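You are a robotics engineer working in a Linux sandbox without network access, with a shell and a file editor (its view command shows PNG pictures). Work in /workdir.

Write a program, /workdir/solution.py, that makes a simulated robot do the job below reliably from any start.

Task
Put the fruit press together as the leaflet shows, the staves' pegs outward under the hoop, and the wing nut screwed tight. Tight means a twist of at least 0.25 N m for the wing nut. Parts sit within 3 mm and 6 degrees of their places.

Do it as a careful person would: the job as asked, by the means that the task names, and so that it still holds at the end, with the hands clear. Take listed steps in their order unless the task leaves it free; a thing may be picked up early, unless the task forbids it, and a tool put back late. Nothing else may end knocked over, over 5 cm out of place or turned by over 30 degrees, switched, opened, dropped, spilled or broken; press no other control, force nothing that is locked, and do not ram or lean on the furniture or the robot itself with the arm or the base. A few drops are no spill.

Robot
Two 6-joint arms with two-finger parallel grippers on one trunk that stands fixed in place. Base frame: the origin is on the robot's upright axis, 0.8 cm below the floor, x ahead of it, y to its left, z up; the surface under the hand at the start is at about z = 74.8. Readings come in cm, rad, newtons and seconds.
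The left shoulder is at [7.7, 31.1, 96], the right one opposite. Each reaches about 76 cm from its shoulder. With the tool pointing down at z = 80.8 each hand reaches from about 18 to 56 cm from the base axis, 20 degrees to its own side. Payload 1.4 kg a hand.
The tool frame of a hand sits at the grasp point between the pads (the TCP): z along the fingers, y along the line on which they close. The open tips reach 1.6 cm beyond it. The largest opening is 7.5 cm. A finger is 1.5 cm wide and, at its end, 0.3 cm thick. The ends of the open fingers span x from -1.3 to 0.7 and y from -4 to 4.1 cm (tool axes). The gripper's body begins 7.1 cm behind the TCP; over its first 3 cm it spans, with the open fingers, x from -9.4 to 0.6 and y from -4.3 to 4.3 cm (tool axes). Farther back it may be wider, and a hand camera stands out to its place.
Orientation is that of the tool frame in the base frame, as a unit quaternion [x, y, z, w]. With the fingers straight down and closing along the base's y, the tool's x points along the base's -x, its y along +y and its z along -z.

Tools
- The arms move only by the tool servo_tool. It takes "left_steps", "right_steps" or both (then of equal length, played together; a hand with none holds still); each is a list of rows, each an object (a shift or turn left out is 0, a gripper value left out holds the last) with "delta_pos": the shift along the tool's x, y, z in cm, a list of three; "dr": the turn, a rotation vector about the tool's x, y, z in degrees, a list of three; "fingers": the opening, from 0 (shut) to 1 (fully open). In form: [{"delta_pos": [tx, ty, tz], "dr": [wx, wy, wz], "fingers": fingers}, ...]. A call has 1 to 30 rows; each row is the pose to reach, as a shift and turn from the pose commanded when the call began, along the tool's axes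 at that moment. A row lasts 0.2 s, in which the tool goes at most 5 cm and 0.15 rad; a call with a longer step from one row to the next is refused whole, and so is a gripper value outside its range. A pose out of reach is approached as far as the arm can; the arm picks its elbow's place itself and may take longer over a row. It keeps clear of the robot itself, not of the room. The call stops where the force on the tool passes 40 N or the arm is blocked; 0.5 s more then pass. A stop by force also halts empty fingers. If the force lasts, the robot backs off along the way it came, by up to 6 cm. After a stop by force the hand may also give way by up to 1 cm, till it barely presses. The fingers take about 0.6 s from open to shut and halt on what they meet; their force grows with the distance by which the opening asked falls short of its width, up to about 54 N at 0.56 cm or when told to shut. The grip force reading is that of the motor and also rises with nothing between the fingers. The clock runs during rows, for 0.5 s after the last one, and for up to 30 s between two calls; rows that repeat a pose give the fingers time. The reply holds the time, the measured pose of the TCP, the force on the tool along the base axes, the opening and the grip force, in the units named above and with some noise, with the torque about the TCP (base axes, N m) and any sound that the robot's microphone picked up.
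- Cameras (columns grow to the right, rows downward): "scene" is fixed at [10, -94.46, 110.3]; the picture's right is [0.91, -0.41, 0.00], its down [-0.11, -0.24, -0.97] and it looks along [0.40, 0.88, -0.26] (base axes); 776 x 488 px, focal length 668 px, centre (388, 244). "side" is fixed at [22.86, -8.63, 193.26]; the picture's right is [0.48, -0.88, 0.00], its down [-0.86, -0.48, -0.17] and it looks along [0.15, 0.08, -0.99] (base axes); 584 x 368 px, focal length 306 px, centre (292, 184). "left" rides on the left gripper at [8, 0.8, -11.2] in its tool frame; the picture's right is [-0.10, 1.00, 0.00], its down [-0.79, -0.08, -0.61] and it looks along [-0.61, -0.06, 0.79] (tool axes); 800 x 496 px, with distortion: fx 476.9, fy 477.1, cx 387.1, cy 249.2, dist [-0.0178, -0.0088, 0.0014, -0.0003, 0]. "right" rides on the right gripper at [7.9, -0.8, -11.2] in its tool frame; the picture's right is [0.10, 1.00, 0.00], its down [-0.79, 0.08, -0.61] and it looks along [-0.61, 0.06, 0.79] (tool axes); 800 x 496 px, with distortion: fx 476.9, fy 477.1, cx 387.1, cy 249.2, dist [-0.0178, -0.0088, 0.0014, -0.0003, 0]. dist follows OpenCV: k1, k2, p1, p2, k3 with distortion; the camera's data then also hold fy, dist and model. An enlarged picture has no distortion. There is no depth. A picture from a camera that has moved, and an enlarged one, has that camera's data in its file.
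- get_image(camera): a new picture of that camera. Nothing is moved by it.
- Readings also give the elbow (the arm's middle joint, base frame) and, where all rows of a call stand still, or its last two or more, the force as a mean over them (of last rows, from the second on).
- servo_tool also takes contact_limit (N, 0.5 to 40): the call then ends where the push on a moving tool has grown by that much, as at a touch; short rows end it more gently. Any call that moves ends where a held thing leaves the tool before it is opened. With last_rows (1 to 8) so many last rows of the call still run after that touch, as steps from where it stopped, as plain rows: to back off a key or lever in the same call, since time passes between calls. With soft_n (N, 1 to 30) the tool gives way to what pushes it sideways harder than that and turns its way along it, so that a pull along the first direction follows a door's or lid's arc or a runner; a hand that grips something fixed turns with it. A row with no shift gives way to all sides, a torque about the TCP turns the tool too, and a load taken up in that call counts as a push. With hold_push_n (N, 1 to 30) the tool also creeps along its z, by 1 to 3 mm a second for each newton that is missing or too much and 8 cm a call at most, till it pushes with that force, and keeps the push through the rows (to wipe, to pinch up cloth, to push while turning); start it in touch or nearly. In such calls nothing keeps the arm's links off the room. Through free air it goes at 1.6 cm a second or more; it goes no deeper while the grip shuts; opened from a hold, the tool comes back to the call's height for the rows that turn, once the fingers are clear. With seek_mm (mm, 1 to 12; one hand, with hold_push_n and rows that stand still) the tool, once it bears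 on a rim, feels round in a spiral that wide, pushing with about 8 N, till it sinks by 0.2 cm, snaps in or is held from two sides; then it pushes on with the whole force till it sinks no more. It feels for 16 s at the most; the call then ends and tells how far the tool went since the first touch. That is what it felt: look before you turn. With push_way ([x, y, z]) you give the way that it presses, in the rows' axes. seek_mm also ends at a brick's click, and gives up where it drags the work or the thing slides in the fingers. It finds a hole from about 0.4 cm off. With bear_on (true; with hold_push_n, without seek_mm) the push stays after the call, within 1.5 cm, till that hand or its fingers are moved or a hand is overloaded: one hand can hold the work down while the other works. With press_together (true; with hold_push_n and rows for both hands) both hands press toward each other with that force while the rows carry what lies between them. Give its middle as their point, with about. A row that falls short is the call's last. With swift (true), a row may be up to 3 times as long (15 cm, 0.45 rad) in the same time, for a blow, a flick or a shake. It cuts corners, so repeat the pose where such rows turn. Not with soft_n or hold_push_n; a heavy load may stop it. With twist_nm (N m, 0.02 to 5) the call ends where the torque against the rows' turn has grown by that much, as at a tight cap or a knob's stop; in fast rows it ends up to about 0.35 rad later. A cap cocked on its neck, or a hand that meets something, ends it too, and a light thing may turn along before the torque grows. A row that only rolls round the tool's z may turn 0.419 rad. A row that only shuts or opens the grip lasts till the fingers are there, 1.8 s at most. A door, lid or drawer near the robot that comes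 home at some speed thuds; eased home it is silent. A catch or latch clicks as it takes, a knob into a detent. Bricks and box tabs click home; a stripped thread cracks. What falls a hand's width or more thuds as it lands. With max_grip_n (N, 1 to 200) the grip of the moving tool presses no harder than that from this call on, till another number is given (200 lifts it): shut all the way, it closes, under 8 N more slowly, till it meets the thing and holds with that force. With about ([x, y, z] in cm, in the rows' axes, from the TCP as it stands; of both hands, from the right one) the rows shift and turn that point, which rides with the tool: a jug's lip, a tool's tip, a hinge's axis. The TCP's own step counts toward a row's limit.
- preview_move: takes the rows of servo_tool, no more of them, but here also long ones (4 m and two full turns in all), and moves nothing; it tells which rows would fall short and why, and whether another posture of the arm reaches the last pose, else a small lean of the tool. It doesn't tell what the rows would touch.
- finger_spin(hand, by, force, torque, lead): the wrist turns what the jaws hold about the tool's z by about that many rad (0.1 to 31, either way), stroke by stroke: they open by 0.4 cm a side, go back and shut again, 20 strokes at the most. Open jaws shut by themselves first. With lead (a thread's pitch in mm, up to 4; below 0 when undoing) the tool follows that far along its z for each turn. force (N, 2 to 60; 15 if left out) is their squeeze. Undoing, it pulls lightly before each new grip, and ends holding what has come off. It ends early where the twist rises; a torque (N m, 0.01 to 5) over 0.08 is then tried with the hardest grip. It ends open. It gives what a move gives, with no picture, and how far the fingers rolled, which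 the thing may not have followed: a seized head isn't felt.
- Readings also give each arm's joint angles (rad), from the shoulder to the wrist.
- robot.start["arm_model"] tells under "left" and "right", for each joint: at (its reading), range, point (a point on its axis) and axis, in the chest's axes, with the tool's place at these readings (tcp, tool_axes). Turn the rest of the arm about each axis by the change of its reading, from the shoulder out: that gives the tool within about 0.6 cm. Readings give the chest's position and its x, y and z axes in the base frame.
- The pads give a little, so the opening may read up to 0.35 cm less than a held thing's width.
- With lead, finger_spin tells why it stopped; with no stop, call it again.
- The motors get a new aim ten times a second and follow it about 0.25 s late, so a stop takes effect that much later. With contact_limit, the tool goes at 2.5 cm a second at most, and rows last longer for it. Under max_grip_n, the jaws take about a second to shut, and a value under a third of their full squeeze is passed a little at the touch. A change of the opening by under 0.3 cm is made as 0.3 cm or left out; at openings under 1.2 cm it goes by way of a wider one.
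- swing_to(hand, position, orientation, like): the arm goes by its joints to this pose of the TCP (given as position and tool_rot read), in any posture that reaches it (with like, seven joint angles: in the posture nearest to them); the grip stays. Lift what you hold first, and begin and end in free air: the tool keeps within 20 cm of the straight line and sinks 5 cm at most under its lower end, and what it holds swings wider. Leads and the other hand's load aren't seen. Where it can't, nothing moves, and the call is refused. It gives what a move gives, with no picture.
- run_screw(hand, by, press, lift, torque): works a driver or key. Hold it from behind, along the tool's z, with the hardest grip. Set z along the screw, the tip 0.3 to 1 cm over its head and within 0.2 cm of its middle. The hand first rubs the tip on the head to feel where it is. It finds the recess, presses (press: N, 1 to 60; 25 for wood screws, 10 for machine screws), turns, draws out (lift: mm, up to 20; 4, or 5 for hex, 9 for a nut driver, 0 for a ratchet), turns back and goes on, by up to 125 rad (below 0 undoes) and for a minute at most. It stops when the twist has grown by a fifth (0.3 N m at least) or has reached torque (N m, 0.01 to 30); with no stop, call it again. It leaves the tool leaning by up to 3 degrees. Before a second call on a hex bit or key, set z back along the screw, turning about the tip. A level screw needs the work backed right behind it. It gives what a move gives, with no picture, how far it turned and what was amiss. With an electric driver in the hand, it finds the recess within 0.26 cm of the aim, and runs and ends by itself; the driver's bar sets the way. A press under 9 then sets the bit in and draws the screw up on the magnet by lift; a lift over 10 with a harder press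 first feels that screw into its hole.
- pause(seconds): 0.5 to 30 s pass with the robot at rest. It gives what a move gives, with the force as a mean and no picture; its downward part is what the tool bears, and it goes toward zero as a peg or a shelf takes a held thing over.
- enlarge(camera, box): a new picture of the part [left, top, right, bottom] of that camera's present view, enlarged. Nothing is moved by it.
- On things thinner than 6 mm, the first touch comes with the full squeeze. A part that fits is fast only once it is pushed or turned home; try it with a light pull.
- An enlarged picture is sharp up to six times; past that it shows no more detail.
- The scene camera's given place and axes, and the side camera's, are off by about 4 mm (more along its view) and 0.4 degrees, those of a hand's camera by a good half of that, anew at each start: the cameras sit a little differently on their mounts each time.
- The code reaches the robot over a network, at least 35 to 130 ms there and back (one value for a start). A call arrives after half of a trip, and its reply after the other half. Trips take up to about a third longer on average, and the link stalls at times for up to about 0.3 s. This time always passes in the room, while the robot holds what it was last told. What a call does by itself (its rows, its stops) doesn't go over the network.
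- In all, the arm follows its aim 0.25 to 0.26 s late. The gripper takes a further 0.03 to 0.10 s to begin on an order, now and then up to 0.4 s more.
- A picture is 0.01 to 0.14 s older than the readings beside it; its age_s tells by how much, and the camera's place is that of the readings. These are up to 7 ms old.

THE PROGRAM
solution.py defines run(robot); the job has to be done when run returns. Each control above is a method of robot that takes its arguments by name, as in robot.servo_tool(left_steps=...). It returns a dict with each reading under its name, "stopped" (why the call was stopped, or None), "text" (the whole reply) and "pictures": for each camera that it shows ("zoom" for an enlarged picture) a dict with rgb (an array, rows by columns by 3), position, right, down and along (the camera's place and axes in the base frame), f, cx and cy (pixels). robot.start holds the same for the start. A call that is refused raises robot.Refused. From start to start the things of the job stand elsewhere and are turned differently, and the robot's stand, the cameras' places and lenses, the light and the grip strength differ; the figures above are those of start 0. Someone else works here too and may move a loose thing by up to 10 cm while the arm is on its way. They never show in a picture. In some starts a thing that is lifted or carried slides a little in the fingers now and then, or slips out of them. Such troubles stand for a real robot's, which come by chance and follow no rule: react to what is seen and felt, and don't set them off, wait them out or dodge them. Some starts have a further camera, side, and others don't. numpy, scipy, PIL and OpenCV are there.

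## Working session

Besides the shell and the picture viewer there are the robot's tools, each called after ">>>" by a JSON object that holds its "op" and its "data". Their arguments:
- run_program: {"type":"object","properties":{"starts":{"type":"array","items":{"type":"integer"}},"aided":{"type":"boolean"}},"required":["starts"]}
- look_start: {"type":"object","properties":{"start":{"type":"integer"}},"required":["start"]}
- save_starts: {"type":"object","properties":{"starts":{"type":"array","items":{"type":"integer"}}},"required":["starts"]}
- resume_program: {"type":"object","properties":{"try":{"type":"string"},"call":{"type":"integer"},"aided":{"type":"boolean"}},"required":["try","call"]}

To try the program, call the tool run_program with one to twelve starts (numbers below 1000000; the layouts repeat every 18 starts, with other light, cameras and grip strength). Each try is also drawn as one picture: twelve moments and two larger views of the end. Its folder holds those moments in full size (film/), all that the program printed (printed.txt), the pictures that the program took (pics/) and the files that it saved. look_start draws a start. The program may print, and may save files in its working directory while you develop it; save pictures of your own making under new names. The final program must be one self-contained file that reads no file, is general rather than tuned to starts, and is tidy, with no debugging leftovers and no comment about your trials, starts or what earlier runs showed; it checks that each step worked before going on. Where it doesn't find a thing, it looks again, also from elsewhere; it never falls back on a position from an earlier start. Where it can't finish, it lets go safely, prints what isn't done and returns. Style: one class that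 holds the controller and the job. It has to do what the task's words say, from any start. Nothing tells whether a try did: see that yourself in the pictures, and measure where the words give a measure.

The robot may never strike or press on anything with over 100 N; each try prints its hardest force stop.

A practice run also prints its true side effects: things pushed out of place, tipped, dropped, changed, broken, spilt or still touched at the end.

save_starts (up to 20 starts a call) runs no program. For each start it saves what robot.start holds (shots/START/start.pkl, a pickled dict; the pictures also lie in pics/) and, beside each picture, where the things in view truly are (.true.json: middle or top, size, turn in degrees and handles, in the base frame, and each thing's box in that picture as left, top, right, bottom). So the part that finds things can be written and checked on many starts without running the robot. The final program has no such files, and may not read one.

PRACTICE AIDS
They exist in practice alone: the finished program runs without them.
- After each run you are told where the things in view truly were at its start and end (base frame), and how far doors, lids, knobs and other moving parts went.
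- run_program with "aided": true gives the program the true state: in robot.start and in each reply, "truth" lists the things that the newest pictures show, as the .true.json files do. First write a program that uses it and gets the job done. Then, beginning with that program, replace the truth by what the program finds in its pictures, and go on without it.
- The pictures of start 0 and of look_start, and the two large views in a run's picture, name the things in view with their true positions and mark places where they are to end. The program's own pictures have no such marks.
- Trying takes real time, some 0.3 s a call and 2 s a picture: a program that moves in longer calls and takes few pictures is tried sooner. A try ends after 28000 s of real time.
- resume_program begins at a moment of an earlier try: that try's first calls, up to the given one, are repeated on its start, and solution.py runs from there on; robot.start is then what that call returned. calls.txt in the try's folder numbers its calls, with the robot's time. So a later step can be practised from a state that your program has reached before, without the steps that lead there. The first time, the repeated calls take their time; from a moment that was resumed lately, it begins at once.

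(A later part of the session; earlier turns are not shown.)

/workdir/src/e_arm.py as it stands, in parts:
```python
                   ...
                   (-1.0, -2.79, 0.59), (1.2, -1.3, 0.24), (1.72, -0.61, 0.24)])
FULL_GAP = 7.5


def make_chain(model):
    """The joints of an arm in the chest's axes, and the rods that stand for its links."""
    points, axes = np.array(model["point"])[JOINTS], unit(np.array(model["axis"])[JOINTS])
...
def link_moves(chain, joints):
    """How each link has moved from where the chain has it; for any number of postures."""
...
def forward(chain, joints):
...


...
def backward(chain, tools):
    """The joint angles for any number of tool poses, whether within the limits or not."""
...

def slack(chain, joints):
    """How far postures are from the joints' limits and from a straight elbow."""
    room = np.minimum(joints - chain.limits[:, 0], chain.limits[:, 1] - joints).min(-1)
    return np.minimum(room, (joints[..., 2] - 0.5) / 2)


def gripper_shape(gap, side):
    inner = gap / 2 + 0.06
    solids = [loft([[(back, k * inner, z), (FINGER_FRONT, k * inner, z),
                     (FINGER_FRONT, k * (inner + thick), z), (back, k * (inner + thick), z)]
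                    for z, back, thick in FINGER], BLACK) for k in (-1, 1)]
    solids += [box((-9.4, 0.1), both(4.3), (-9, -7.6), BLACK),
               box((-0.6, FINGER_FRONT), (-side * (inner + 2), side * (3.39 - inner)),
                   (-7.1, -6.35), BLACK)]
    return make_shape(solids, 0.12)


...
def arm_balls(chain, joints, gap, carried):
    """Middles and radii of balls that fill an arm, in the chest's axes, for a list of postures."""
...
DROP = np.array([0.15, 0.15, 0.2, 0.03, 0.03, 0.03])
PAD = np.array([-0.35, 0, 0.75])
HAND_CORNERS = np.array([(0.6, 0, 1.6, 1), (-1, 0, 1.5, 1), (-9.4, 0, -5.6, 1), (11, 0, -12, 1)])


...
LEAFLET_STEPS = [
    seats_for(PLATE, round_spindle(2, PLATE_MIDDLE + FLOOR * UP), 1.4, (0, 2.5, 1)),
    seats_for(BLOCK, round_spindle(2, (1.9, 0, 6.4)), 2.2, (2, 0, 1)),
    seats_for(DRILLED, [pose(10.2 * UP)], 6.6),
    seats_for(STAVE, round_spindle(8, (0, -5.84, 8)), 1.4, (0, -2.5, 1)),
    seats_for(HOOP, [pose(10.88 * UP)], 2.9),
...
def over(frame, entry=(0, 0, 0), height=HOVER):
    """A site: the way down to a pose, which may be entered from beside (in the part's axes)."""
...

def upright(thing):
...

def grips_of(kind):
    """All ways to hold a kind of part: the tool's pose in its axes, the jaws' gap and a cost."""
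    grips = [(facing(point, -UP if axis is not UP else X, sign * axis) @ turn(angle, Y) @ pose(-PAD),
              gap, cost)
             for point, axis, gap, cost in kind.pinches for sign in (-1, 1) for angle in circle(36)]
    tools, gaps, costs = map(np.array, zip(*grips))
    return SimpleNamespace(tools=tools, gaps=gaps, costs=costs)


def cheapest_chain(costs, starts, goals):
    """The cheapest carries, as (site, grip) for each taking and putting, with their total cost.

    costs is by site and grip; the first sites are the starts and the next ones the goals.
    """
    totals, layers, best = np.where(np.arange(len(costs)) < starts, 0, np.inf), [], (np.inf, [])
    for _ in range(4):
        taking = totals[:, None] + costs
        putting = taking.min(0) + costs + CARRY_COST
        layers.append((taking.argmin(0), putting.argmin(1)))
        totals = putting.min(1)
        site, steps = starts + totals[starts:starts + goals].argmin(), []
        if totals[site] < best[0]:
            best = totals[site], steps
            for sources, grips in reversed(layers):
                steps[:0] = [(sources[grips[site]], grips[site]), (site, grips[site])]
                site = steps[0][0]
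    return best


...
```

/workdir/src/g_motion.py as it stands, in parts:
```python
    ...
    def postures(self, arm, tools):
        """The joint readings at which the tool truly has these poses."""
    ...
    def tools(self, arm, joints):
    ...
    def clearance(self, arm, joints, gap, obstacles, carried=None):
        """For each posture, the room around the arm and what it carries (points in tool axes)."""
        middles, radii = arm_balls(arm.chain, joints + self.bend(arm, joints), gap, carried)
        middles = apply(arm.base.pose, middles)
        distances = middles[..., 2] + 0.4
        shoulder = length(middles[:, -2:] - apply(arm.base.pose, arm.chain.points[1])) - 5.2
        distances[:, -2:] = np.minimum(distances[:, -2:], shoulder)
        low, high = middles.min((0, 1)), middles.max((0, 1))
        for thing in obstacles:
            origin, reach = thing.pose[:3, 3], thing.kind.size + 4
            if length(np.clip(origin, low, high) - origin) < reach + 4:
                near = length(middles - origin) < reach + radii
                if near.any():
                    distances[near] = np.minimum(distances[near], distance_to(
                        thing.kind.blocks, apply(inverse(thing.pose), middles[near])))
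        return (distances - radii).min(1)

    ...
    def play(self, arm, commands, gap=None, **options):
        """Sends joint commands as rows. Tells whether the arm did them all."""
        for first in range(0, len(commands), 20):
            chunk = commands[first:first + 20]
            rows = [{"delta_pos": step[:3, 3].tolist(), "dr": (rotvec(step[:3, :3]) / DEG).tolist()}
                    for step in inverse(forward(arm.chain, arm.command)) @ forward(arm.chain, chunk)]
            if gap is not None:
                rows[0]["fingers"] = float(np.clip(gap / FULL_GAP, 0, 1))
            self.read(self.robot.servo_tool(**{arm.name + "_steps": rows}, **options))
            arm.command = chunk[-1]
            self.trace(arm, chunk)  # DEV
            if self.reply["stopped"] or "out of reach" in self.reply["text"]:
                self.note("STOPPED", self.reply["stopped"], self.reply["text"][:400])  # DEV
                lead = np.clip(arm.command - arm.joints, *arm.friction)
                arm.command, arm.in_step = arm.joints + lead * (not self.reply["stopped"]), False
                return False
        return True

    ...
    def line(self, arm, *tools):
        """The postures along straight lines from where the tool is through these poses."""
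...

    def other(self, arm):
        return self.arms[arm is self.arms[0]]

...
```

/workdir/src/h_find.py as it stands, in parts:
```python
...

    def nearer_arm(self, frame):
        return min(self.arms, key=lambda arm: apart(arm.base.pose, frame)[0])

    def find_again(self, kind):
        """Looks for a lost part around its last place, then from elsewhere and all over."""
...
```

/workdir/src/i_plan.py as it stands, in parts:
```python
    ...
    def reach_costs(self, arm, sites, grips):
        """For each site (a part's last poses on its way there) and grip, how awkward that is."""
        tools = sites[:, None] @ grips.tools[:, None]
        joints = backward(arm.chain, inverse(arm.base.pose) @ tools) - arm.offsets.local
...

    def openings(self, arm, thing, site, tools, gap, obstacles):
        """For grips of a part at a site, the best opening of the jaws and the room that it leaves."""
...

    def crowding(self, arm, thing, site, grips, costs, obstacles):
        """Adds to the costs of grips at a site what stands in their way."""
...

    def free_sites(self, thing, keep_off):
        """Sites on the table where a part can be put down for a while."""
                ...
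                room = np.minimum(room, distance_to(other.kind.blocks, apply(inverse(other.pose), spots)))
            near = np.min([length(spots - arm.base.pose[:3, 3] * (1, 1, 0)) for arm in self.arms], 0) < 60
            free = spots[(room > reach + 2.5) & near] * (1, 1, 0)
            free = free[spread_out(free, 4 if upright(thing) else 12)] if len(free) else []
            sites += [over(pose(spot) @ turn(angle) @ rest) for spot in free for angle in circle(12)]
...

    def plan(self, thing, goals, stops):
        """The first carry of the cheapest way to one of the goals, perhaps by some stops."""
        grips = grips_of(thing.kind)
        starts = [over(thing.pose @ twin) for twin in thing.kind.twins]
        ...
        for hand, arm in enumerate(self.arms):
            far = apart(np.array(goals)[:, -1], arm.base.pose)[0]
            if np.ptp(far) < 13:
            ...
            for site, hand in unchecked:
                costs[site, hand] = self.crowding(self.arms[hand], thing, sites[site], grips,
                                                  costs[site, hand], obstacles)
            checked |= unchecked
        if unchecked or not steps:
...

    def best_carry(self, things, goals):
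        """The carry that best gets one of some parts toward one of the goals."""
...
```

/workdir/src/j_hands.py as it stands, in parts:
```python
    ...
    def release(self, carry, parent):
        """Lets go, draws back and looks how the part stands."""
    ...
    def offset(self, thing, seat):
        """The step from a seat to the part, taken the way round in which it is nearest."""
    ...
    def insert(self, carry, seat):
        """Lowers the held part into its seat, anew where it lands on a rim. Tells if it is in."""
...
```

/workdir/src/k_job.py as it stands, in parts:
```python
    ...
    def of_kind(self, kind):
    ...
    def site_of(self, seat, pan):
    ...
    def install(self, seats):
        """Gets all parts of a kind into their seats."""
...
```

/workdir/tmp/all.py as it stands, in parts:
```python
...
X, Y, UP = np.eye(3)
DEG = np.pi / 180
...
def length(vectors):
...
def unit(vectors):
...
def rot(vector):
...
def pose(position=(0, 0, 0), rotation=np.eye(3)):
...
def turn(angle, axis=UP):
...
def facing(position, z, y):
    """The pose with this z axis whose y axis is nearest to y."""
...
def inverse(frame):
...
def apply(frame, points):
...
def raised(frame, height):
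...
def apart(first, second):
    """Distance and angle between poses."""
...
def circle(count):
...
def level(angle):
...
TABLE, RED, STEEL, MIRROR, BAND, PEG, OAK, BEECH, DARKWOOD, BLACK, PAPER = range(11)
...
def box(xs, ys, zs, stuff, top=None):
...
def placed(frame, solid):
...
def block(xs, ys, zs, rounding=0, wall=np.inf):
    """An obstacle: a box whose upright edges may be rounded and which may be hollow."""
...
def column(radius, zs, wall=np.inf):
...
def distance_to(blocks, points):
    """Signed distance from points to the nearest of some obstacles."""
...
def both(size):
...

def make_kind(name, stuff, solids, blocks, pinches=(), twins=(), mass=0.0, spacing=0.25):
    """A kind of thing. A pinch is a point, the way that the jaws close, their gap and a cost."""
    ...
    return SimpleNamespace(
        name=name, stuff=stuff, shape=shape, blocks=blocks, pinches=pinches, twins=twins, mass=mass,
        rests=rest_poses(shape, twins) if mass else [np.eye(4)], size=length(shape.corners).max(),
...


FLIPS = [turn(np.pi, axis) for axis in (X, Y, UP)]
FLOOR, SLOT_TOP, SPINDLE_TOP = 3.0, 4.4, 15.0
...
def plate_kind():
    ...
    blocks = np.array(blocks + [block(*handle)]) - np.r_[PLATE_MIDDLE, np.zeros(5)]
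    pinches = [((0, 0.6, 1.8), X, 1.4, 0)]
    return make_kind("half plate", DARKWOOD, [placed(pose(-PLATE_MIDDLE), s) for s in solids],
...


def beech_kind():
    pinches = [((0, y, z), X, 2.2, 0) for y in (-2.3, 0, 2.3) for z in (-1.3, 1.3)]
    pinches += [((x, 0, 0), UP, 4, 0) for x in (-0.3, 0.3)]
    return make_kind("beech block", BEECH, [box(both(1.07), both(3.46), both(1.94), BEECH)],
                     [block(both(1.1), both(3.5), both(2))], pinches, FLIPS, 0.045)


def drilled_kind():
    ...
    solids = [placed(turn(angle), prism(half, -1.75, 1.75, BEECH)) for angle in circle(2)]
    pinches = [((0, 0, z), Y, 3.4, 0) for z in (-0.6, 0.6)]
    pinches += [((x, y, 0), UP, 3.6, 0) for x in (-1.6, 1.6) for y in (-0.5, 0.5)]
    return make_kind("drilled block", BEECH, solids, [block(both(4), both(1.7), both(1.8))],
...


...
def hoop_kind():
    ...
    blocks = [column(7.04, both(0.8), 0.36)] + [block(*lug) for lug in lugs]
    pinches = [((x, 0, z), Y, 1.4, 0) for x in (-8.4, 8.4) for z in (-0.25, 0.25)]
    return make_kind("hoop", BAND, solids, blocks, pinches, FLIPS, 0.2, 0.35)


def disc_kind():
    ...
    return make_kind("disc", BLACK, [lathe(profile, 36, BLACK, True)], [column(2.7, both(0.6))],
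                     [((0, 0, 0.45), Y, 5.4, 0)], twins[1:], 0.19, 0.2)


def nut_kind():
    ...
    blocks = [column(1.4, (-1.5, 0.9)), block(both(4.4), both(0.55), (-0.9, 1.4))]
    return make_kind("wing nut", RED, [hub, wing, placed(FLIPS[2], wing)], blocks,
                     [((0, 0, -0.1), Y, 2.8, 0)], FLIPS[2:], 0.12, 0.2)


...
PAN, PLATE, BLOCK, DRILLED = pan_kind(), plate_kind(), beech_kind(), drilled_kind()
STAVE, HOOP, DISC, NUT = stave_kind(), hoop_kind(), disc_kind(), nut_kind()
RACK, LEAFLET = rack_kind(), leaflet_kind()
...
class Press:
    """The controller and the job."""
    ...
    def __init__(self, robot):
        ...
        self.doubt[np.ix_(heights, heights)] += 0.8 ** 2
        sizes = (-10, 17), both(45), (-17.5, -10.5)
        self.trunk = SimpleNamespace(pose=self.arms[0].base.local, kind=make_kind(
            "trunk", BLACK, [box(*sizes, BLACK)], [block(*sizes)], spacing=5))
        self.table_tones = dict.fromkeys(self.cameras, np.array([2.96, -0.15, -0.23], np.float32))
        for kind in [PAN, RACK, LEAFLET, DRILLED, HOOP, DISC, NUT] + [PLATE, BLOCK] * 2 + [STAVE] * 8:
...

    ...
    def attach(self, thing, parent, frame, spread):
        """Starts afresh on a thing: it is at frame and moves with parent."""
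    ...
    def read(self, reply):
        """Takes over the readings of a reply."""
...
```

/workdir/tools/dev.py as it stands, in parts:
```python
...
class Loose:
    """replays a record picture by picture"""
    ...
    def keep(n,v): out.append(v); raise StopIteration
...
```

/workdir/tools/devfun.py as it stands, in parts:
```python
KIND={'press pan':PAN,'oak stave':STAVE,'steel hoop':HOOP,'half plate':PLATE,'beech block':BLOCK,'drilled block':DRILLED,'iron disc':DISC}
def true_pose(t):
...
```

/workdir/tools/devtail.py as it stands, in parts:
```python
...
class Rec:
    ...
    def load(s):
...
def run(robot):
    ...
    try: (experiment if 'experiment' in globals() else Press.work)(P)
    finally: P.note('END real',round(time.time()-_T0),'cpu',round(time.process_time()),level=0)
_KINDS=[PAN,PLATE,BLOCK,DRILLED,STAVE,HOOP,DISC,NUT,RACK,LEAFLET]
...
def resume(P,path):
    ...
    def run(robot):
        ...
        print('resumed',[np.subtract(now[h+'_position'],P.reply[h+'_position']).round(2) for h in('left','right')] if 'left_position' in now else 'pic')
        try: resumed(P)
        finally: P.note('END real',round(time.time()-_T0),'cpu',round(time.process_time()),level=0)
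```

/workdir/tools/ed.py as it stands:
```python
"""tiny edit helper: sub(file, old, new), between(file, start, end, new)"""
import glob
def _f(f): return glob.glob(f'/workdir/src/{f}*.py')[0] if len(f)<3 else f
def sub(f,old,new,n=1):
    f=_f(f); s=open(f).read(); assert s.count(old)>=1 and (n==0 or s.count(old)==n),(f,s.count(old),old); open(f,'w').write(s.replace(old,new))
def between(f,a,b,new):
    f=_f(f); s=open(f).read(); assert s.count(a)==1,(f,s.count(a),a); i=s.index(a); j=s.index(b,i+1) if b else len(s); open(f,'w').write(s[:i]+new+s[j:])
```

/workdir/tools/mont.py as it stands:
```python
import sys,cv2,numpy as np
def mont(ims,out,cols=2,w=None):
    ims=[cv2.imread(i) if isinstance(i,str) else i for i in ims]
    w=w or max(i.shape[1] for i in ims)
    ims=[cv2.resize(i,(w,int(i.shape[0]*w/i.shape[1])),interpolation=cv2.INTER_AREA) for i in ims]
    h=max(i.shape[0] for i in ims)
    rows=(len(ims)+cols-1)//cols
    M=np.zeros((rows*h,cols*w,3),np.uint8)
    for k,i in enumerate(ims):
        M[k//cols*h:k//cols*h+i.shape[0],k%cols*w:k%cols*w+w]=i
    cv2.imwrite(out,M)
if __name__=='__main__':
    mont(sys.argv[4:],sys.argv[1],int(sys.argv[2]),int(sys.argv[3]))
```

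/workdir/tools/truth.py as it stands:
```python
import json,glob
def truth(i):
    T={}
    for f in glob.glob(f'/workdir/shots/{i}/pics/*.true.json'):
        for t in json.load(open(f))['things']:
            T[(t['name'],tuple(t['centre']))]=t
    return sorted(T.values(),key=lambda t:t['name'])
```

```bash
cd /workdir && cat > tmp/t.py <<'E'
from dev import *
P=Press(Loose('runs/014_start10'))
O=pickle.load(open('runs/014_start10/probe.pkl','rb'))
import collections; print(collections.Counter(o[3] for o in O))
im=np.full((800,1400,3),255,np.uint8)
D=[]
for n,q,k,why in O:
    arm=P.arms[n=='right']; c=arm.chain
    if k is not None and (k<2 or 'meet' not in why): continue
    for j,bad in ([(k,1)] if k is not None else [(len(q)-1,0)]):
        mid,rad=arm_balls(c,q[j][None],7.5,None); dt=(distance_to(P.trunk.kind.blocks,mid[0])-rad)[:-40].min()
        if dt<0 and bad: continue
        T=forward(c,q[j]); cam=apply(T,(8.8,0,-12.2)); v=cam-c.points[0]
        r=length(v[:2]); D.append((bad,r,cam[2]))
        cv2.circle(im,(int(r*30),int(400-cam[2]*25)),4,(0,0,255) if bad else (0,160,0),-1)
        v=rot(-UP*(q[j][0])*c.axes[0][2])@v
        cv2.circle(im,(int(700+v[0]*30),int(400-v[1]*30)),4,(0,0,255) if bad else (0,160,0),-1)
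print(c.points[:2])
for x in range(0,1400,150): cv2.line(im,(x if x<700 else x-50,0),(x if x<700 else x-50,800),(200,200,200))
cv2.line(im,(0,400),(1400,400),(0,0,0))
cv2.imwrite('tmp/a.jpg',cv2.resize(im,None,fx=.7,fy=.7))
for q in ([0.33,-0.417,2.534,0.688,1.695,0.4],[-0.031,-0.295,2.655,0.71,1.684,0.813],[-0.161,-0.129,2.592,0.709,1.56,0.696],[0.719,0.077,2.438,0.745,1.676,-1.023]):
    c=P.arms[0].chain; q=np.array(q); cam=apply(forward(c,q),(8.8,0,-12.2)); mid,rad=arm_balls(c,q[None],3.4,None)
    print(length((cam-c.points[0])[:2]),cam[2],(distance_to(P.trunk.kind.blocks,mid[0])-rad)[:-40].min())
E
./py tmp/t.py
```

```text
Counter({"the arm would meet the robot's body": 271, '': 49})
[[  6.   -30.    -4.09]
 [  7.92 -29.46   0.  ]]
9.186982280164234 0.7825575308702462 7.215716233818732
11.868201299770126 -1.4072464519004697 1.0340000960343552
11.79161700325834 -0.550979940208892 1.3863906305167641
19.14513774120159 0.25874847267251333 1.8245869638481713
```

View /workdir/tmp/a.jpg

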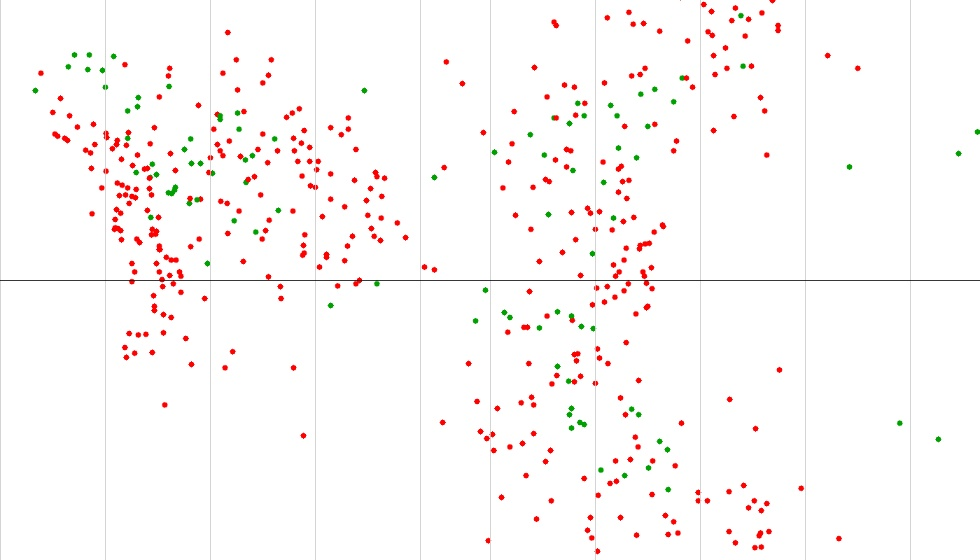

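```bash
cd /workdir && cat > tmp/t.py <<'E'
from dev import *
P=Press(Loose('runs/014_start10'))
O=pickle.load(open('runs/014_start10/probe.pkl','rb'))
PTS=np.array([(x,y,z) for x,z,w in ((0,1.5,4),(0.5,-5.8,6.2),(-9.2,-5.8,6.2),(9.5,-12.2,1.5)) for y in (-w,0,w)])
def feats(c,q):
    m=link_moves(c,q); p=apply(m[5]@c.tool,PTS)
    a=apply(m[1],c.points[1]); b=apply(m[1],c.points[2]); u=unit(b-a)
    s=np.clip((p-a)@u,0,26); d1=length(p-a-s[:,None]*u)
    d0=length(p-c.points[0]-np.clip(p[:,2]-c.points[0][2],-8,3)[:,None]*UP)
    return distance_to(P.trunk.kind.blocks,p).min(),d0.min(),d1.min(),q[2],d1.argmin()//3
B=[];G=[]
for n,q,k,why in O:
    c=P.arms[n=='right'].chain
    if k is not None and k>=2: B.append(feats(c,q[k]))
    G+=[feats(c,x) for x in q[:k]]
B=np.array(B);G=np.array(G)
print(np.percentile(G,[0,1,3,10,99,100],axis=0))
b=B[B[:,0]>0]; print(len(B),len(b)); print(np.percentile(b,[0,10,50,75,90,97,100],axis=0))
print(b[np.argsort(-np.minimum(b[:,1],b[:,2]))[:14]])
E
./py tmp/t.py
```

```text
[[-0.567  4.792  2.806  1.327  0.   ]
 [ 0.301  6.295  4.364  1.617  1.   ]
 [ 0.856  7.045  5.009  1.86   1.   ]
 [ 2.114  8.172  6.017  2.026  1.   ]
 [17.319 26.901 22.453  2.863  3.   ]
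 [22.148 29.461 24.508  2.968  3.   ]]
271 233
[[ 0.007  4.502  2.414  2.264  0.   ]
 [ 0.458  5.842  3.988  2.372  1.   ]
 [ 3.227  6.913  4.944  2.547  1.   ]
 [ 6.092  7.931  6.02   2.655  3.   ]
 [ 7.632  9.751  8.571  2.77   3.   ]
 [ 8.989 10.947 10.852  2.894  3.   ]
 [ 9.999 13.403 13.597  2.97   3.   ]]
[[ 0.453 13.403 13.597  2.684  1.   ]
 [ 1.737 12.263 13.033  2.894  2.   ]
 [ 0.533 11.893 11.656  2.61   1.   ]
 [ 1.348 10.538 12.229  2.967  3.   ]
 [ 0.59  11.326 10.47   2.362  1.   ]
 [ 0.657 10.064 11.904  2.869  1.   ]
 [ 0.53   9.907 10.729  2.746  1.   ]
 [ 0.746  9.762 11.799  2.908  1.   ]
 [ 1.368  9.723 11.832  2.901  3.   ]
 [ 2.148  9.671  9.914  2.794  2.   ]
 [ 3.171  9.64  10.39   2.932  2.   ]
 [ 0.716 12.298  9.533  2.333  3.   ]
 [ 2.425  9.422 10.819  2.944  2.   ]
 [ 0.3   10.236  9.005  2.406  1.   ]]
```

```bash
cd /workdir && cat >> tools/dev.py <<'E'
_KINDS=[PAN,PLATE,BLOCK,DRILLED,STAVE,HOOP,DISC,NUT,RACK,LEAFLET]
class _Up(pickle.Unpickler):
    def persistent_load(s,n): return next(k for k in _KINDS if k.name==n)
def state(folder,n):
    P=Press.__new__(Press); d,P.extra=_Up(open(f'/workdir/runs/{folder}/st/{n}.pkl','rb')).load(); vars(P).update(d); return P
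E
cat > tmp/e.py <<'E'
from ed import *
sub('g','''        shoulder = length(middles[:, -2:] - apply(arm.base.pose, arm.chain.points[1])) - 5.2
        distances[:, -2:] = np.minimum(distances[:, -2:], shoulder)
''','')
between('e','def slack(chain','def gripper_shape','''def slack(chain, joints):
    """How far postures are from the joints' limits, a straight elbow and the robot's body."""
    room = np.minimum(joints - chain.limits[:, 0], chain.limits[:, 1] - joints).min(-1)
    room = np.minimum(room, np.minimum((joints[..., 2] - 0.5) / 2, 2.78 - joints[..., 2]))
    close = (room > 0) & (joints[..., 2] > 1.3)
    corners = (forward(chain, joints[close]) @ HAND_CORNERS.T).swapaxes(-1, -2)[..., :3]
    shoulder = distance_to([column(0, (-8, 8))], corners - chain.points[0])
    body = np.minimum(distance_to([block(*TRUNK)], corners) - 0.7, shoulder - 8)
    room[close] = np.minimum(room[close], body.min(-1) / 12)
    return room


''')
sub('e','''HAND_CORNERS = np.array([(0.6, 0, 1.6, 1), (-1, 0, 1.5, 1), (-9.4, 0, -5.6, 1), (11, 0, -12, 1)])
''','')
sub('e','''FULL_GAP = 7.5
''','''FULL_GAP = 7.5
HAND_CORNERS = np.array([(x, side * y, z, 1) for side in (-1, 1) for x, y, z in (
    (0.6, 0, 1.6), (-1, 0, 1.5), (0.6, 4.5, -5.8), (-9.4, 4.5, -5.6), (10, 1.5, -12))])
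TRUNK = (-10, 17), both(45), (-17.5, -10.5)
''')
between('f','        sizes = (-10, 17)','        self.table_tones','''        self.trunk = SimpleNamespace(pose=self.arms[0].base.local, kind=make_kind(
            "trunk", BLACK, [box(*TRUNK, BLACK)], [block(*TRUNK)], spacing=5))
''')
between('i','        tools = sites[:, None] @','    def openings(','''        low = np.einsum("sj,gjc->sgc", sites[:, -1, 2], grips.tools @ HAND_CORNERS.T).min(2)
        slant = 1 + sites[:, -1, 2] @ grips.tools[:, :, 2].T
        costs = np.where((low > 0) & (slant < 1.05), grips.costs + 4 * slant, np.inf)
        for frames in (inverse(arm.base.pose) @ sites).swapaxes(0, 1):
            site, grip = np.nonzero(np.isfinite(costs))
            joints = backward(arm.chain, frames[site] @ grips.tools[grip]) - arm.offsets.local
            room = slack(arm.chain, joints)
            strain = 7 * np.maximum(0.18 - room, 0) + 0.05 * joints[:, 5] ** 2 + 0.17 * joints[:, 0] ** 2
            costs[site, grip] += np.where(room > 0.05, strain, np.inf)
        return costs

''')
E
./py tmp/e.py; cat > tmp/t.py <<'E'
from dev import *
P=state('013_start6',59)
t=max(P.of_kind(PLATE),key=lambda t:t.pose[0,3]); g=grips_of(PLATE)
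for arm in P.arms:
    c=P.reach_costs(arm,over(t.pose)[None],g)[0]; print(np.flatnonzero(np.isfinite(c)))
    for h in (0,4.5):
        q=P.postures(arm,raised(t.pose,h)@g.tools); s=slack(arm.chain,q); i=np.argsort(-s)[:3]; print(i,s[i],q[i])
print(P.arms[1].chain.limits.T)
E
./py tmp/t.py
```

```text
[66 67 68]
[65 66 64] [0.569 0.512 0.419] [[ 0.546  1.094  1.637 -0.802  1.218 -0.136]
 [ 0.559  1.048  1.525 -0.465  1.254 -0.184]
 [ 0.536  1.188  1.676 -1.117  1.193 -0.078]]
[65 66 64] [0.587 0.519 0.499] [[ 0.546  0.961  1.674 -0.708  1.217 -0.136]
 [ 0.559  0.932  1.537 -0.363  1.253 -0.184]
 [ 0.535  1.042  1.741 -1.037  1.192 -0.078]]
[]
[67 68  3] [ 0.011  0.003 -0.028] [[ 0.64   1.403  0.522  1.165  2.449  1.472]
 [ 0.591  1.378  0.507  1.178  2.271  1.419]
 [ 0.668  1.465  0.443  1.224  2.098 -1.62 ]]
[67 66  3] [-0.042 -0.077 -0.08 ] [[ 0.639  1.367  0.416  1.306  2.449  1.471]
 [ 0.683  1.441  0.346  1.353  2.625  1.538]
 [ 0.667  1.429  0.339  1.364  2.098 -1.621]]
[[-2.583 -1.536  0.035 -1.536  0.035 -2.059]
 [ 3.019  2.059  3.054  1.536  3.107  2.059]]
```

```bash
cd /workdir && cat > tmp/e.py <<'E'
from ed import *
sub('c','pinches = [((0, 0.6, 1.8), X, 1.4, 0)]','pinches = [((0, 0.6, 1.8), X, 1.4, 0), ((0, 0.5, 1.8), Y, 2.9, 1)]')
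sub('c','''    pinches += [((x, 0, 0), UP, 4, 0) for x in (-0.3, 0.3)]
''','''    pinches += [((x, 0, 0), UP, 4, 0) for x in (-0.3, 0.3)] + [((0, 0, 0), Y, 7, 4)]
''')
sub('c','''for z in (-0.25, 0.25)]
''','''for z in (-0.25, 0.25)]
    pinches += [(6.86 * level(angle) + 0.3 * UP, level(angle), 0.4, 5)
                for angle in np.array([45, 90, 135]) * DEG]
''')
sub('c','''    return make_kind("wing nut", RED, [hub, wing, placed(FLIPS[2], wing)], blocks,
                     [((0, 0, -0.1), Y, 2.8, 0)], FLIPS[2:], 0.12, 0.2)''','''    pinches = [((0, 0, -0.1), level(np.pi / 2 + angle), 2.8, 3 * abs(angle)) for angle in (0, -0.5, 0.5)]
    return make_kind("wing nut", RED, [hub, wing, placed(FLIPS[2], wing)], blocks,
                     pinches, FLIPS[2:], 0.12, 0.2)''')
E
./py tmp/e.py; cat > tmp/t.py <<'E'
from dev import *
P=state('013_start6',59); rng=np.random.default_rng(0)
for a in P.arms: a.offsets.local*=0
import collections; N=collections.Counter(); F=collections.Counter(); far=collections.defaultdict(list)
for L in range(18):
    T=truth(L); z0=[t for t in T if t['name']=='press pan'][0]['centre'][2]-7.5
    for t in T:
        k=KIND[t['name']]
        if k is PAN: continue
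        f=raised(true_pose(t),-z0); g=grips_of(k); d=min(length((f-a.base.pose)[:2,3]-(6,-30*a.side)) for a in P.arms); far[k.name].append(d)
        for i,ang in enumerate(circle(12)[:6]):
            s=np.array([over(f@turn(ang)@tw) for tw in k.twins[:8]])
            c=min(P.reach_costs(a,s,g).min() for a in P.arms); N[k.name]+=1; F[k.name]+=np.isinf(c)
            if i==0 and c>4: print(L,k.name,f[:2,3],t['yaw'],d.round(),c.round(1))
print({k:(F[k],N[k],np.percentile(far[k],[50,90,100]).round()) for k in N})
E
./py tmp/t.py
```

```text
0 disc [ 64.3 -45.9] 90.0 61.0 inf
0 hoop [71.3 30.6] -83.0 66.0 inf
1 drilled block [ 69.2 -46.7] -82.0 66.0 inf
1 hoop [69.6 18.5] 71.0 65.0 inf
3 disc [ 66.5 -13.1] -132.0 63.0 inf
6 disc [ 60.3 -18.8] 169.0 56.0 inf
8 beech block [61.6 -2.4] 2.0 62.0 5.1
11 beech block [70.4 -9.4] 153.0 68.0 inf
11 drilled block [ 72.6 -25.5] 89.0 67.0 inf
11 disc [ 66.3 -44.9] -149.0 62.0 inf
13 beech block [67.1 -9.1] -147.0 65.0 5.5
13 hoop [64.5 42.9] 52.0 60.0 inf
15 disc [ 65.2 -29.7] -17.0 59.0 inf
16 beech block [ 63.8 -33.4] -178.0 58.0 4.5
16 hoop [65.9 25.5] 90.0 61.0 inf
17 drilled block [66.7 -9.3] 99.0 64.0 inf
17 disc [ 74.5 -30.8] -167.0 69.0 inf
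17 hoop [63.8 47.3] 113.0 61.0 inf
{'beech block': (np.int64(6), 216, array([47., 64., 71.])), 'drilled block': (np.int64(15), 108, array([46., 65., 67.])), 'half plate': (np.int64(0), 216, array([35., 45., 64.])), 'disc': (np.int64(41), 108, array([55., 63., 69.])), 'stave': (np.int64(0), 864, array([37., 57., 67.])), 'hoop': (np.int64(14), 108, array([52., 62., 66.]))}
```

```bash
cd /workdir && cat > tmp/e.py <<'E'
from ed import *
sub('c','''    pinches = [((x, 0, z), Y, 1.4, 0) for x in (-8.4, 8.4) for z in (-0.25, 0.25)]
    pinches += [(6.86 * level(angle) + 0.3 * UP,''','''    pinches = [((8.4, 0, z), Y, 1.4, 2 * z) for z in (0.25, 0.6)]
    pinches += [(6.86 * level(angle) + 0.6 * UP,''')
sub('c','[((0, 0, 0.45), Y, 5.4, 0)], twins','[((0, 0, z), Y, 5.4, z) for z in (0.45, 0.75)], twins')
sub('c','''    pinches = [((0, 0, z), Y, 3.4, 0) for z in (-0.6, 0.6)]
    pinches += [((x, y, 0), UP, 3.6, 0) for x in (-1.6, 1.6) for y in (-0.5, 0.5)]''','''    pinches = [((0, 0, 0.6), Y, 3.4, 0), ((2.8, 0, 0.6), Y, 3.4, 1), ((1.8, 0.5, 0), UP, 3.6, 0)]''')
sub('c','''    pinches = [((0, y, z), X, 2.2, 0) for y in (-2.3, 0, 2.3) for z in (-1.3, 1.3)]
    pinches += [((x, 0, 0), UP, 4, 0) for x in (-0.3, 0.3)] + [((0, 0, 0), Y, 7, 4)]''','''    pinches = [((0, 2.3, 1.3), X, 2.2, 0), ((0, 0, 1.3), X, 2.2, 0), ((0, 0, 1.1), Y, 7, 4),
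               ((0.3, 0, 0), UP, 4, 0), ((0.3, 2.3, 0), UP, 4, 0.5)]''')
E
./py tmp/e.py; sed -i 's/k.twins\[:8\]/k.twins/' tmp/t.py; cat >> tmp/t.py <<'E'
for k in (DRILLED,BLOCK,DISC,NUT,PLATE,HOOP,STAVE):
    g=grips_of(k); out=[]
    for yaw in range(0,91,15):
        ds=np.arange(50,82); c=np.array([P.reach_costs(P.arms[1],np.array([over(pose((6+d,-30,0)+P.arms[1].base.pose[:3,3]*(1,1,0))@turn(yaw*DEG)@k.rests[0]@tw) for tw in k.twins]),g).min() for d in ds]); out.append(int(ds[np.isfinite(c)].max(initial=0)))
    print(k.name,out)
E
./py tmp/t.py
```

```text
0 hoop [71.3 30.6] -83.0 66.0 6.2
1 drilled block [ 69.2 -46.7] -82.0 66.0 inf
1 hoop [69.6 18.5] 71.0 65.0 6.0
8 beech block [61.6 -2.4] 2.0 62.0 5.1
11 beech block [70.4 -9.4] 153.0 68.0 inf
11 drilled block [ 72.6 -25.5] 89.0 67.0 inf
13 beech block [67.1 -9.1] -147.0 65.0 5.5
16 beech block [ 63.8 -33.4] -178.0 58.0 4.5
16 hoop [65.9 25.5] 90.0 61.0 5.6
17 drilled block [66.7 -9.3] 99.0 64.0 inf
17 disc [ 74.5 -30.8] -167.0 69.0 4.3
17 hoop [63.8 47.3] 113.0 61.0 5.6
{'beech block': (np.int64(5), 216, array([47., 64., 71.])), 'drilled block': (np.int64(13), 108, array([46., 65., 67.])), 'half plate': (np.int64(0), 216, array([35., 45., 64.])), 'disc': (np.int64(0), 108, array([55., 63., 69.])), 'stave': (np.int64(0), 864, array([37., 57., 67.])), 'hoop': (np.int64(0), 108, array([52., 62., 66.]))}
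drilled block [71, 71, 69, 65, 60, 54, 52]
beech block [72, 71, 69, 67, 71, 73, 74]
disc [69, 69, 69, 69, 69, 69, 69]
wing nut [69, 68, 69, 68, 66, 63, 59]
half plate [72, 71, 69, 66, 70, 71, 72]
hoop [77, 76, 73, 69, 70, 70, 69]
stave [76, 75, 73, 70, 73, 75, 76]
```

```bash
cd /workdir && cat > tmp/e.py <<'E'
from ed import *
between('e','def grips_of(kind):','def cheapest_chain','')
sub('e','PAD = np.array([-0.35, 0, 0.75])\n','')
sub('c','def make_kind(','''def grips_for(pinches, twins):
    """All ways to hold a part: the tool's pose in its axes, the jaws' gap and a cost."""
    jaws = {}
    for (point, axis, gap, cost), twin, sign in itertools.product(pinches, twins, (-1, 1)):
        frame = twin @ facing(point, X if axis is UP else -UP, sign * axis)
        jaws[tuple(frame[:3, 1::2].round(3).flat)] = frame, gap, cost
    slants = [turn(angle, Y) @ pose(-PAD) for angle in circle(36)]
    tools = np.array([frame @ slant for frame, _, _ in jaws.values() for slant in slants])
    gaps, costs = (np.repeat([jaw[k] for jaw in jaws.values()], len(slants)) for k in (1, 2))
    return SimpleNamespace(tools=tools, gaps=gaps, costs=costs)


def make_kind(''')
sub('c','blocks=blocks, pinches=pinches, twins=twins, mass=mass,','blocks=blocks, twins=twins, mass=mass,\n        grips=grips_for(pinches, twins[:4]),')
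sub('c','FLIPS = [','PAD = np.array([-0.35, 0, 0.75])\nFLIPS = [')
sub('i','grips = grips_of(thing.kind)','grips = thing.kind.grips')
between('i','    def crowding(','    def free_sites','''    def crowding(self, arm, thing, site, reachable, obstacles):
        """For the grips that are in reach at a site, the cost of what stands in their way."""
        grips, costs = thing.kind.grips, np.zeros(len(reachable))
        for gap in set(grips.gaps[reachable]):
            chosen = reachable & (grips.gaps == gap)
            room = self.openings(arm, thing, site, grips.tools[chosen], gap, obstacles)[1]
            costs[chosen] = np.where(room > 0.1, 4 * np.maximum(0.9 - room, 0) ** 2, np.inf)
        return costs

''')
sub('i','''                costs[site, hand] = self.crowding(self.arms[hand], thing, sites[site], grips,
                                                  costs[site, hand], obstacles)
''','''                extra = self.crowding(self.arms[hand], thing, sites[site],
                                      np.isfinite(costs[site, hand]), obstacles)
                extra[np.isfinite(extra)] *= site < len(starts + goals)
                costs[site, hand] += extra
''')
sub('i','''            near = np.min([length(spots - arm.base.pose[:3, 3] * (1, 1, 0)) for arm in self.arms], 0) < 60
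''','''            near = np.min([length(spots - self.foot(arm)) for arm in self.arms], 0) < 50
''')
sub('i','4 if upright(thing) else 12','5 if upright(thing) else 14')
sub('i','far = apart(np.array(goals)[:, -1], arm.base.pose)[0]','far = length(np.array(goals)[:, -1, :3, 3] - self.foot(arm))')
sub('h','''    def nearer_arm(self, frame):
        return min(self.arms, key=lambda arm: apart(arm.base.pose, frame)[0])

''','')
sub('g','''    def other(self, arm):''','''    def foot(self, arm):
        """The point at the table's level about which an arm swings."""
        return apply(arm.base.pose, arm.chain.points[0]) * (1, 1, 0)

    def nearer_arm(self, frame):
        return min(self.arms, key=lambda arm: length(frame[:3, 3] - self.foot(arm)))

    def other(self, arm):''')
E
./py tmp/e.py; cat > tmp/t.py <<'E'
from dev import *
for run,n in (('013_start6',59),('013_start10',60)):
  P=state(run,n)
  for seats in LEAFLET_STEPS:
    free=list(seats); parts=P.of_kind(seats[0].kind)
    while parts:
        t0=time.time(); c=P.best_carry(parts,[P.site_of(s,P.pan.pose) for s in free]); print('    %.1fs'%(time.time()-t0),end=' ')
        P.attach(c.thing,None,c.site[-1],np.zeros(6))
        if c.goal is not None: free.pop(c.goal); parts=[p for p in parts if p is not c.thing]
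E
./py tmp/t.py
```

```text
plan half plate 6.4 [('r', [33.0, -35.0], 0, 1.4), ('r', [36.0, 2.0], 0, 1.4)]
    0.1s plan half plate 16.4 [('r', [56.0, -7.0], 20, 2.9), ('r', [54.0, -34.0], 20, 2.9), ('r', [54.0, -34.0], 30, 1.4), ('r', [34.0, -2.0], 30, 1.4)]
    0.1s plan half plate 10.6 [('r', [54.0, -34.0], 30, 1.4), ('r', [34.0, -2.0], 30, 1.4)]
    0.1s plan beech block 6.2 [('r', [31.0, -19.0], 0, 2.2), ('r', [37.0, -1.0], 0, 2.2)]
    0.7s plan beech block 6.8 [('r', [51.0, -18.0], 0, 2.2), ('r', [33.0, 0.0], 0, 2.2)]
    0.2s plan drilled block 4.5 [('r', [47.0, -42.0], 0, 3.4), ('r', [35.0, -0.0], 0, 3.4)]
    0.1s plan stave 6.5 [('l', [46.0, 19.0], 10, 1.0), ('l', [38.0, -5.0], 10, 1.0)]
    1.1s plan stave 6.5 [('l', [27.0, 33.0], 10, 1.0), ('l', [41.0, -2.0], 10, 1.0)]
    0.9s plan stave 6.0 [('l', [38.0, 46.0], 10, 1.0), ('l', [33.0, -6.0], 10, 1.0)]
    0.6s plan stave 5.7 [('l', [53.0, 20.0], 10, 1.0), ('l', [40.0, 3.0], 10, 1.0)]
    0.7s plan stave 6.3 [('l', [23.0, 22.0], 10, 1.0), ('l', [30.0, -3.0], 10, 1.0)]
    0.5s plan stave 6.0 [('l', [51.0, 11.0], 20, 1.0), ('l', [37.0, 5.0], 20, 1.0)]
    0.3s plan stave 9.0 [('l', [59.0, 15.0], 30, 1.0), ('l', [29.0, 2.0], 30, 1.0)]
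    0.2s plan stave 14.0 [('l', [58.0, 4.0], 50, 1.0), ('l', [50.0, -9.0], 50, 1.0), ('r', [50.0, -9.0], 10, 1.0), ('r', [32.0, 5.0], 10, 1.0)]
    0.6s plan stave 6.1 [('r', [50.0, -9.0], 10, 1.0), ('r', [32.0, 5.0], 10, 1.0)]
    0.1s plan hoop 9.2 [('l', [56.0, 38.0], 20, 1.4), ('l', [35.0, -0.0], 20, 1.4)]
    0.2s plan disc 7.2 [('r', [60.0, -19.0], 20, 5.4), ('r', [35.0, -0.0], 20, 5.4)]
    1.5s plan half plate 6.2 [('r', [33.0, -29.0], 1, 1.4), ('r', [33.0, -2.0], 0, 1.4)]
    0.1s plan half plate 9.2 [('r', [32.0, -43.0], 30, 1.4), ('r', [34.0, -6.0], 30, 1.4)]
    0.0s plan beech block 10.3 [('r', [54.0, -16.0], 1, 2.2), ('r', [41.0, -30.0], 0, 2.2), ('r', [41.0, -30.0], 0, 2.2), ('r', [35.0, -4.0], 0, 2.2)]
    1.5s plan beech block 6.1 [('r', [41.0, -30.0], 0, 2.2), ('r', [35.0, -4.0], 0, 2.2)]
    0.6s plan beech block 10.6 [('r', [54.0, -6.0], 9, 2.2), ('r', [41.0, -30.0], 10, 2.2), ('r', [41.0, -30.0], 0, 2.2), ('r', [32.0, -4.0], 0, 2.2)]
    0.5s plan beech block 6.2 [('r', [41.0, -30.0], 0, 2.2), ('r', [32.0, -4.0], 0, 2.2)]
    0.1s plan drilled block 4.4 [('r', [40.0, -19.0], 0, 3.4), ('r', [33.0, -4.0], 0, 3.4)]
    0.1s plan stave 7.3 [('l', [47.0, 6.0], 20, 1.0), ('l', [34.0, -10.0], 20, 1.0)]
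    0.7s plan stave 8.1 [('l', [27.0, 44.0], 20, 1.0), ('l', [39.0, -4.0], 20, 1.0)]
    0.8s plan stave 8.3 [('l', [24.0, 38.0], 10, 1.0), ('l', [30.0, -8.0], 10, 1.0)]
    0.8s plan stave 9.2 [('l', [44.0, 44.0], 10, 1.0), ('l', [37.0, 0.0], 10, 1.0)]
    0.6s plan stave 10.5 [('l', [21.0, 30.0], 0, 1.0), ('l', [41.0, 8.0], 0, 1.0), ('r', [41.0, 8.0], 20, 1.0), ('r', [33.0, 2.0], 20, 1.0)]
    2.3s plan stave 6.5 [('r', [41.0, 8.0], 20, 1.0), ('r', [33.0, 2.0], 20, 1.0)]
    0.4s plan stave 11.0 [('l', [36.0, 50.0], 10, 1.0), ('l', [28.0, -4.0], 10, 1.0)]
    2.1s plan stave 11.1 [('l', [23.0, 25.0], 10, 1.0), ('l', [41.0, 8.0], 10, 1.0), ('r', [41.0, 8.0], 20, 1.0), ('r', [38.0, -8.0], 20, 1.0)]
    1.4s plan stave 6.9 [('r', [41.0, 8.0], 20, 1.0), ('r', [38.0, -8.0], 20, 1.0)]
    0.2s plan stave 12.6 [('l', [60.0, 7.0], 40, 1.0), ('l', [41.0, 33.0], 40, 1.0), ('l', [41.0, 33.0], 10, 1.0), ('l', [29.0, -0.0], 10, 1.0)]
    0.5s plan stave 6.1 [('l', [41.0, 33.0], 10, 1.0), ('l', [29.0, -0.0], 10, 1.0)]
    0.1s plan hoop 9.1 [('l', [50.0, 23.0], 10, 1.4), ('l', [33.0, -4.0], 10, 1.4)]
    0.3s plan disc 5.8 [('r', [52.0, -31.0], 1, 5.4), ('r', [33.0, -4.0], 0, 5.4)]
    1.1s 
```

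```bash
cd /workdir && cat > exp/r1.py <<'E'
def resumed(P):
    if P.extra:
        c,seat=P.extra
        if P.insert(c,seat): P.release(c,P.pan); P.note('LEFT',(P.offset(c.thing,seat)*[1,1,1,57,57,57]).round(2),level=0)
    for seats in LEAFLET_STEPS:
        P.keep("before " + seats[0].kind.name); P.install(seats)
    P.keep('before nut')
E
cat > res <<'E'
#!/bin/bash
# res folder n [exp]  |  res  (normal)
if [ -z "$1" ]; then : > /workdir/tmp/resume.txt; /workdir/build; else echo "RESUME $1 $2" > /workdir/tmp/resume.txt; /workdir/build ${3:-exp/r1.py}; fi
E
cat > lg <<'E'
#!/bin/bash
grep -v "follow \|route \|guess \|settle \|fingers \|watch \|gripped \|turn st\|CHECKPOINT over" /workdir/runs/$1/log.txt | cut -c1-${2:-170}
E
chmod +x res lg
cat > tmp/e.py <<'E'
from ed import *
sub('g','self.reply["stopped"], self.reply["text"][:400])','self.reply["stopped"], [l for l in self.reply["text"].splitlines() if "reach" in l], arm.joints.round(2), level=0)')
sub('tools/devtail.py','''    finally: P.note('END real''','''    except Exception:
        import traceback; P.note(traceback.format_exc()[-500:],level=0)
    finally: P.note('END real''',0)
s=open('tools/devtail.py').read().replace('''        try: resumed(P)
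        except Exception:
        import traceback; P.note(traceback.format_exc()[-500:],level=0)
    finally:''','''        try: resumed(P)
        except Exception:
            import traceback; P.note(traceback.format_exc()[-500:],level=0)
        finally:'''); open('tools/devtail.py','w').write(s)
E
./py tmp/e.py; ./res 013_start10 279
```

```text
1890 lines
```

>>> {"op": "resume_program", "data": {"try": "013_start10", "call": 279}}

```text
start 10: the program ran to its end; ended at 792 s after 238 calls; force stops 0; side effects: none; picture: runs/015_start10/film.png
truly, at the start (base frame, cm): press pan middle [34.2, -2.6, 81.0], turned -177.0 degrees; oak stave middle [28.2, 44.9, 78.5], turned 176.0 degrees; oak stave middle [45.2, 44.3, 78.5], turned 104.0 degrees; oak stave middle [47.4, 5.9, 78.5], turned -52.0 degrees; oak stave middle [24.1, 24.8, 78.5], turned 8.0 degrees; oak stave middle [37.5, 49.9, 78.5], turned 98.0 degrees; oak stave middle [60.2, 7.3, 78.5], turned -53.0 degrees; oak stave middle [25.1, 37.5, 78.5], turned 72.0 degrees; oak stave middle [21.2, 30.1, 78.5], turned -128.0 degrees; steel hoop middle [50.9, 22.8, 74.3], turned -102.0 degrees; half plate middle [33.8, -28.8, 75.3], turned -33.0 degrees; beech block middle [54.9, -15.3, 75.5], turned -20.0 degrees; half plate middle [33.5, -42.5, 75.3], turned -40.0 degrees; beech block middle [54.5, -5.8, 75.5], turned -53.0 degrees; drilled block middle [41.0, -18.5, 75.3], turned 19.0 degrees; iron disc middle [52.6, -30.8, 74.1], turned -91.0 degrees
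truly, at the end (base frame, cm): press pan middle [34.2, -2.6, 81.0], turned -177.0 degrees; oak stave middle [40.4, -3.6, 81.5], turned 94.0 degrees; oak stave middle [34.0, 2.4, 81.5], turned -177.0 degrees; oak stave middle [34.7, -10.2, 81.5], turned 3.0 degrees; oak stave middle [38.9, -8.0, 81.5], turned 49.0 degrees; oak stave middle [28.0, -4.2, 81.5], turned -87.0 degrees; oak stave middle [29.6, 0.3, 81.5], turned -132.0 degrees; oak stave middle [30.2, -8.6, 81.5], turned -42.0 degrees; oak stave middle [38.5, 0.7, 81.5], turned 138.0 degrees; steel hoop middle [34.1, -3.9, 84.5], turned 3.0 degrees; half plate middle [34.2, -1.4, 78.3], turned 3.0 degrees; beech block middle [36.2, -3.8, 79.9], turned 3.0 degrees; half plate middle [34.4, -6.3, 78.3], turned -177.0 degrees; beech block middle [32.4, -4.1, 79.9], turned 3.0 degrees; drilled block middle [34.3, -4.0, 83.7], turned 3.0 degrees; iron disc middle [34.2, -3.9, 86.1], turned -89.0 degrees
resumed [array([0.  , 0.02, 0.  ]), array([0.03, 0.  , 0.01])]
[456|292|6] LEFT [ 0.01 -0.03  0.03  0.04 -0.4   0.29]
[456|292|6] plan stave 7.3 [('l', [47.0, 6.0], 20, 1.0), ('l', [34.0, -10.0], 20, 1.0)]
[493|319|15]   LEFT stave [ 0.01 -0.03  0.06  0.01  0.03 -0.21]
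[493|319|15] plan stave 8.3 [('l', [24.0, 38.0], 10, 1.0), ('l', [30.0, -8.0], 10, 1.0)]
[533|346|24]   LEFT stave [ 0.04  0.03  0.05 -0.15 -0.01 -0.24]
[533|346|24] plan stave 11.0 [('l', [36.0, 50.0], 10, 1.0), ('l', [28.0, -4.0], 10, 1.0)]
[568|369|33]   LEFT stave [-0.01 -0.01  0.03 -0.05  0.37  0.05]
[568|369|33] plan stave 11.1 [('l', [23.0, 25.0], 10, 1.0), ('l', [41.0, 8.0], 10, 1.0), ('r', [41.0, 8.0], 20, 1.0), ('r', [38.0, -8.0], 20, 1.0)]
[595|385|37] plan stave 6.9 [('r', [42.0, 8.0], 20, 1.0), ('r', [38.0, -8.0], 20, 1.0)]
[634|413|46]   LEFT stave [-0.04 -0.02  0.04 -0.45  0.29  0.12]
[634|413|46] plan stave 12.6 [('l', [60.0, 7.0], 40, 1.0), ('l', [41.0, 33.0], 40, 1.0), ('l', [41.0, 33.0], 10, 1.0), ('l', [29.0, -0.0], 10, 1.0)]
[663|431|50] plan stave 6.1 [('l', [42.0, 33.0], 10, 1.0), ('l', [29.0, -0.0], 10, 1.0)]
[678|440|53]   refit stave 0.59 0.62 [ 0.1  0.   0.  -0.1 -0.1 -0.1]
[696|456|59]   LEFT stave [ 0.06 -0.01  0.03  0.05 -0.27 -0.14]
[696|456|59] plan hoop 9.1 [('l', [50.0, 23.0], 10, 1.4), ('l', [33.0, -4.0], 10, 1.4)]
[704|459|60]   refit hoop 0.61 0.64 [ 0.   0.  -0.   0.9 -0.1  0.1]
[724|469|62]   refit hoop 0.6 0.61 [ 0.1 -0.1  0.1  0.9  0.7 -0.2]
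[755|494|71]   LEFT hoop [ 0.19 -0.02  0.12 -0.01  1.22 -0.42]
[755|494|71] plan disc 5.8 [('r', [52.0, -31.0], 0, 5.4), ('r', [33.0, -4.0], 0, 5.4)]
[791|517|80]   LEFT disc [ 0.08 -0.02  0.01  0.31  0.13  0.48]
[791|517|80] END real 717 cpu 20
```

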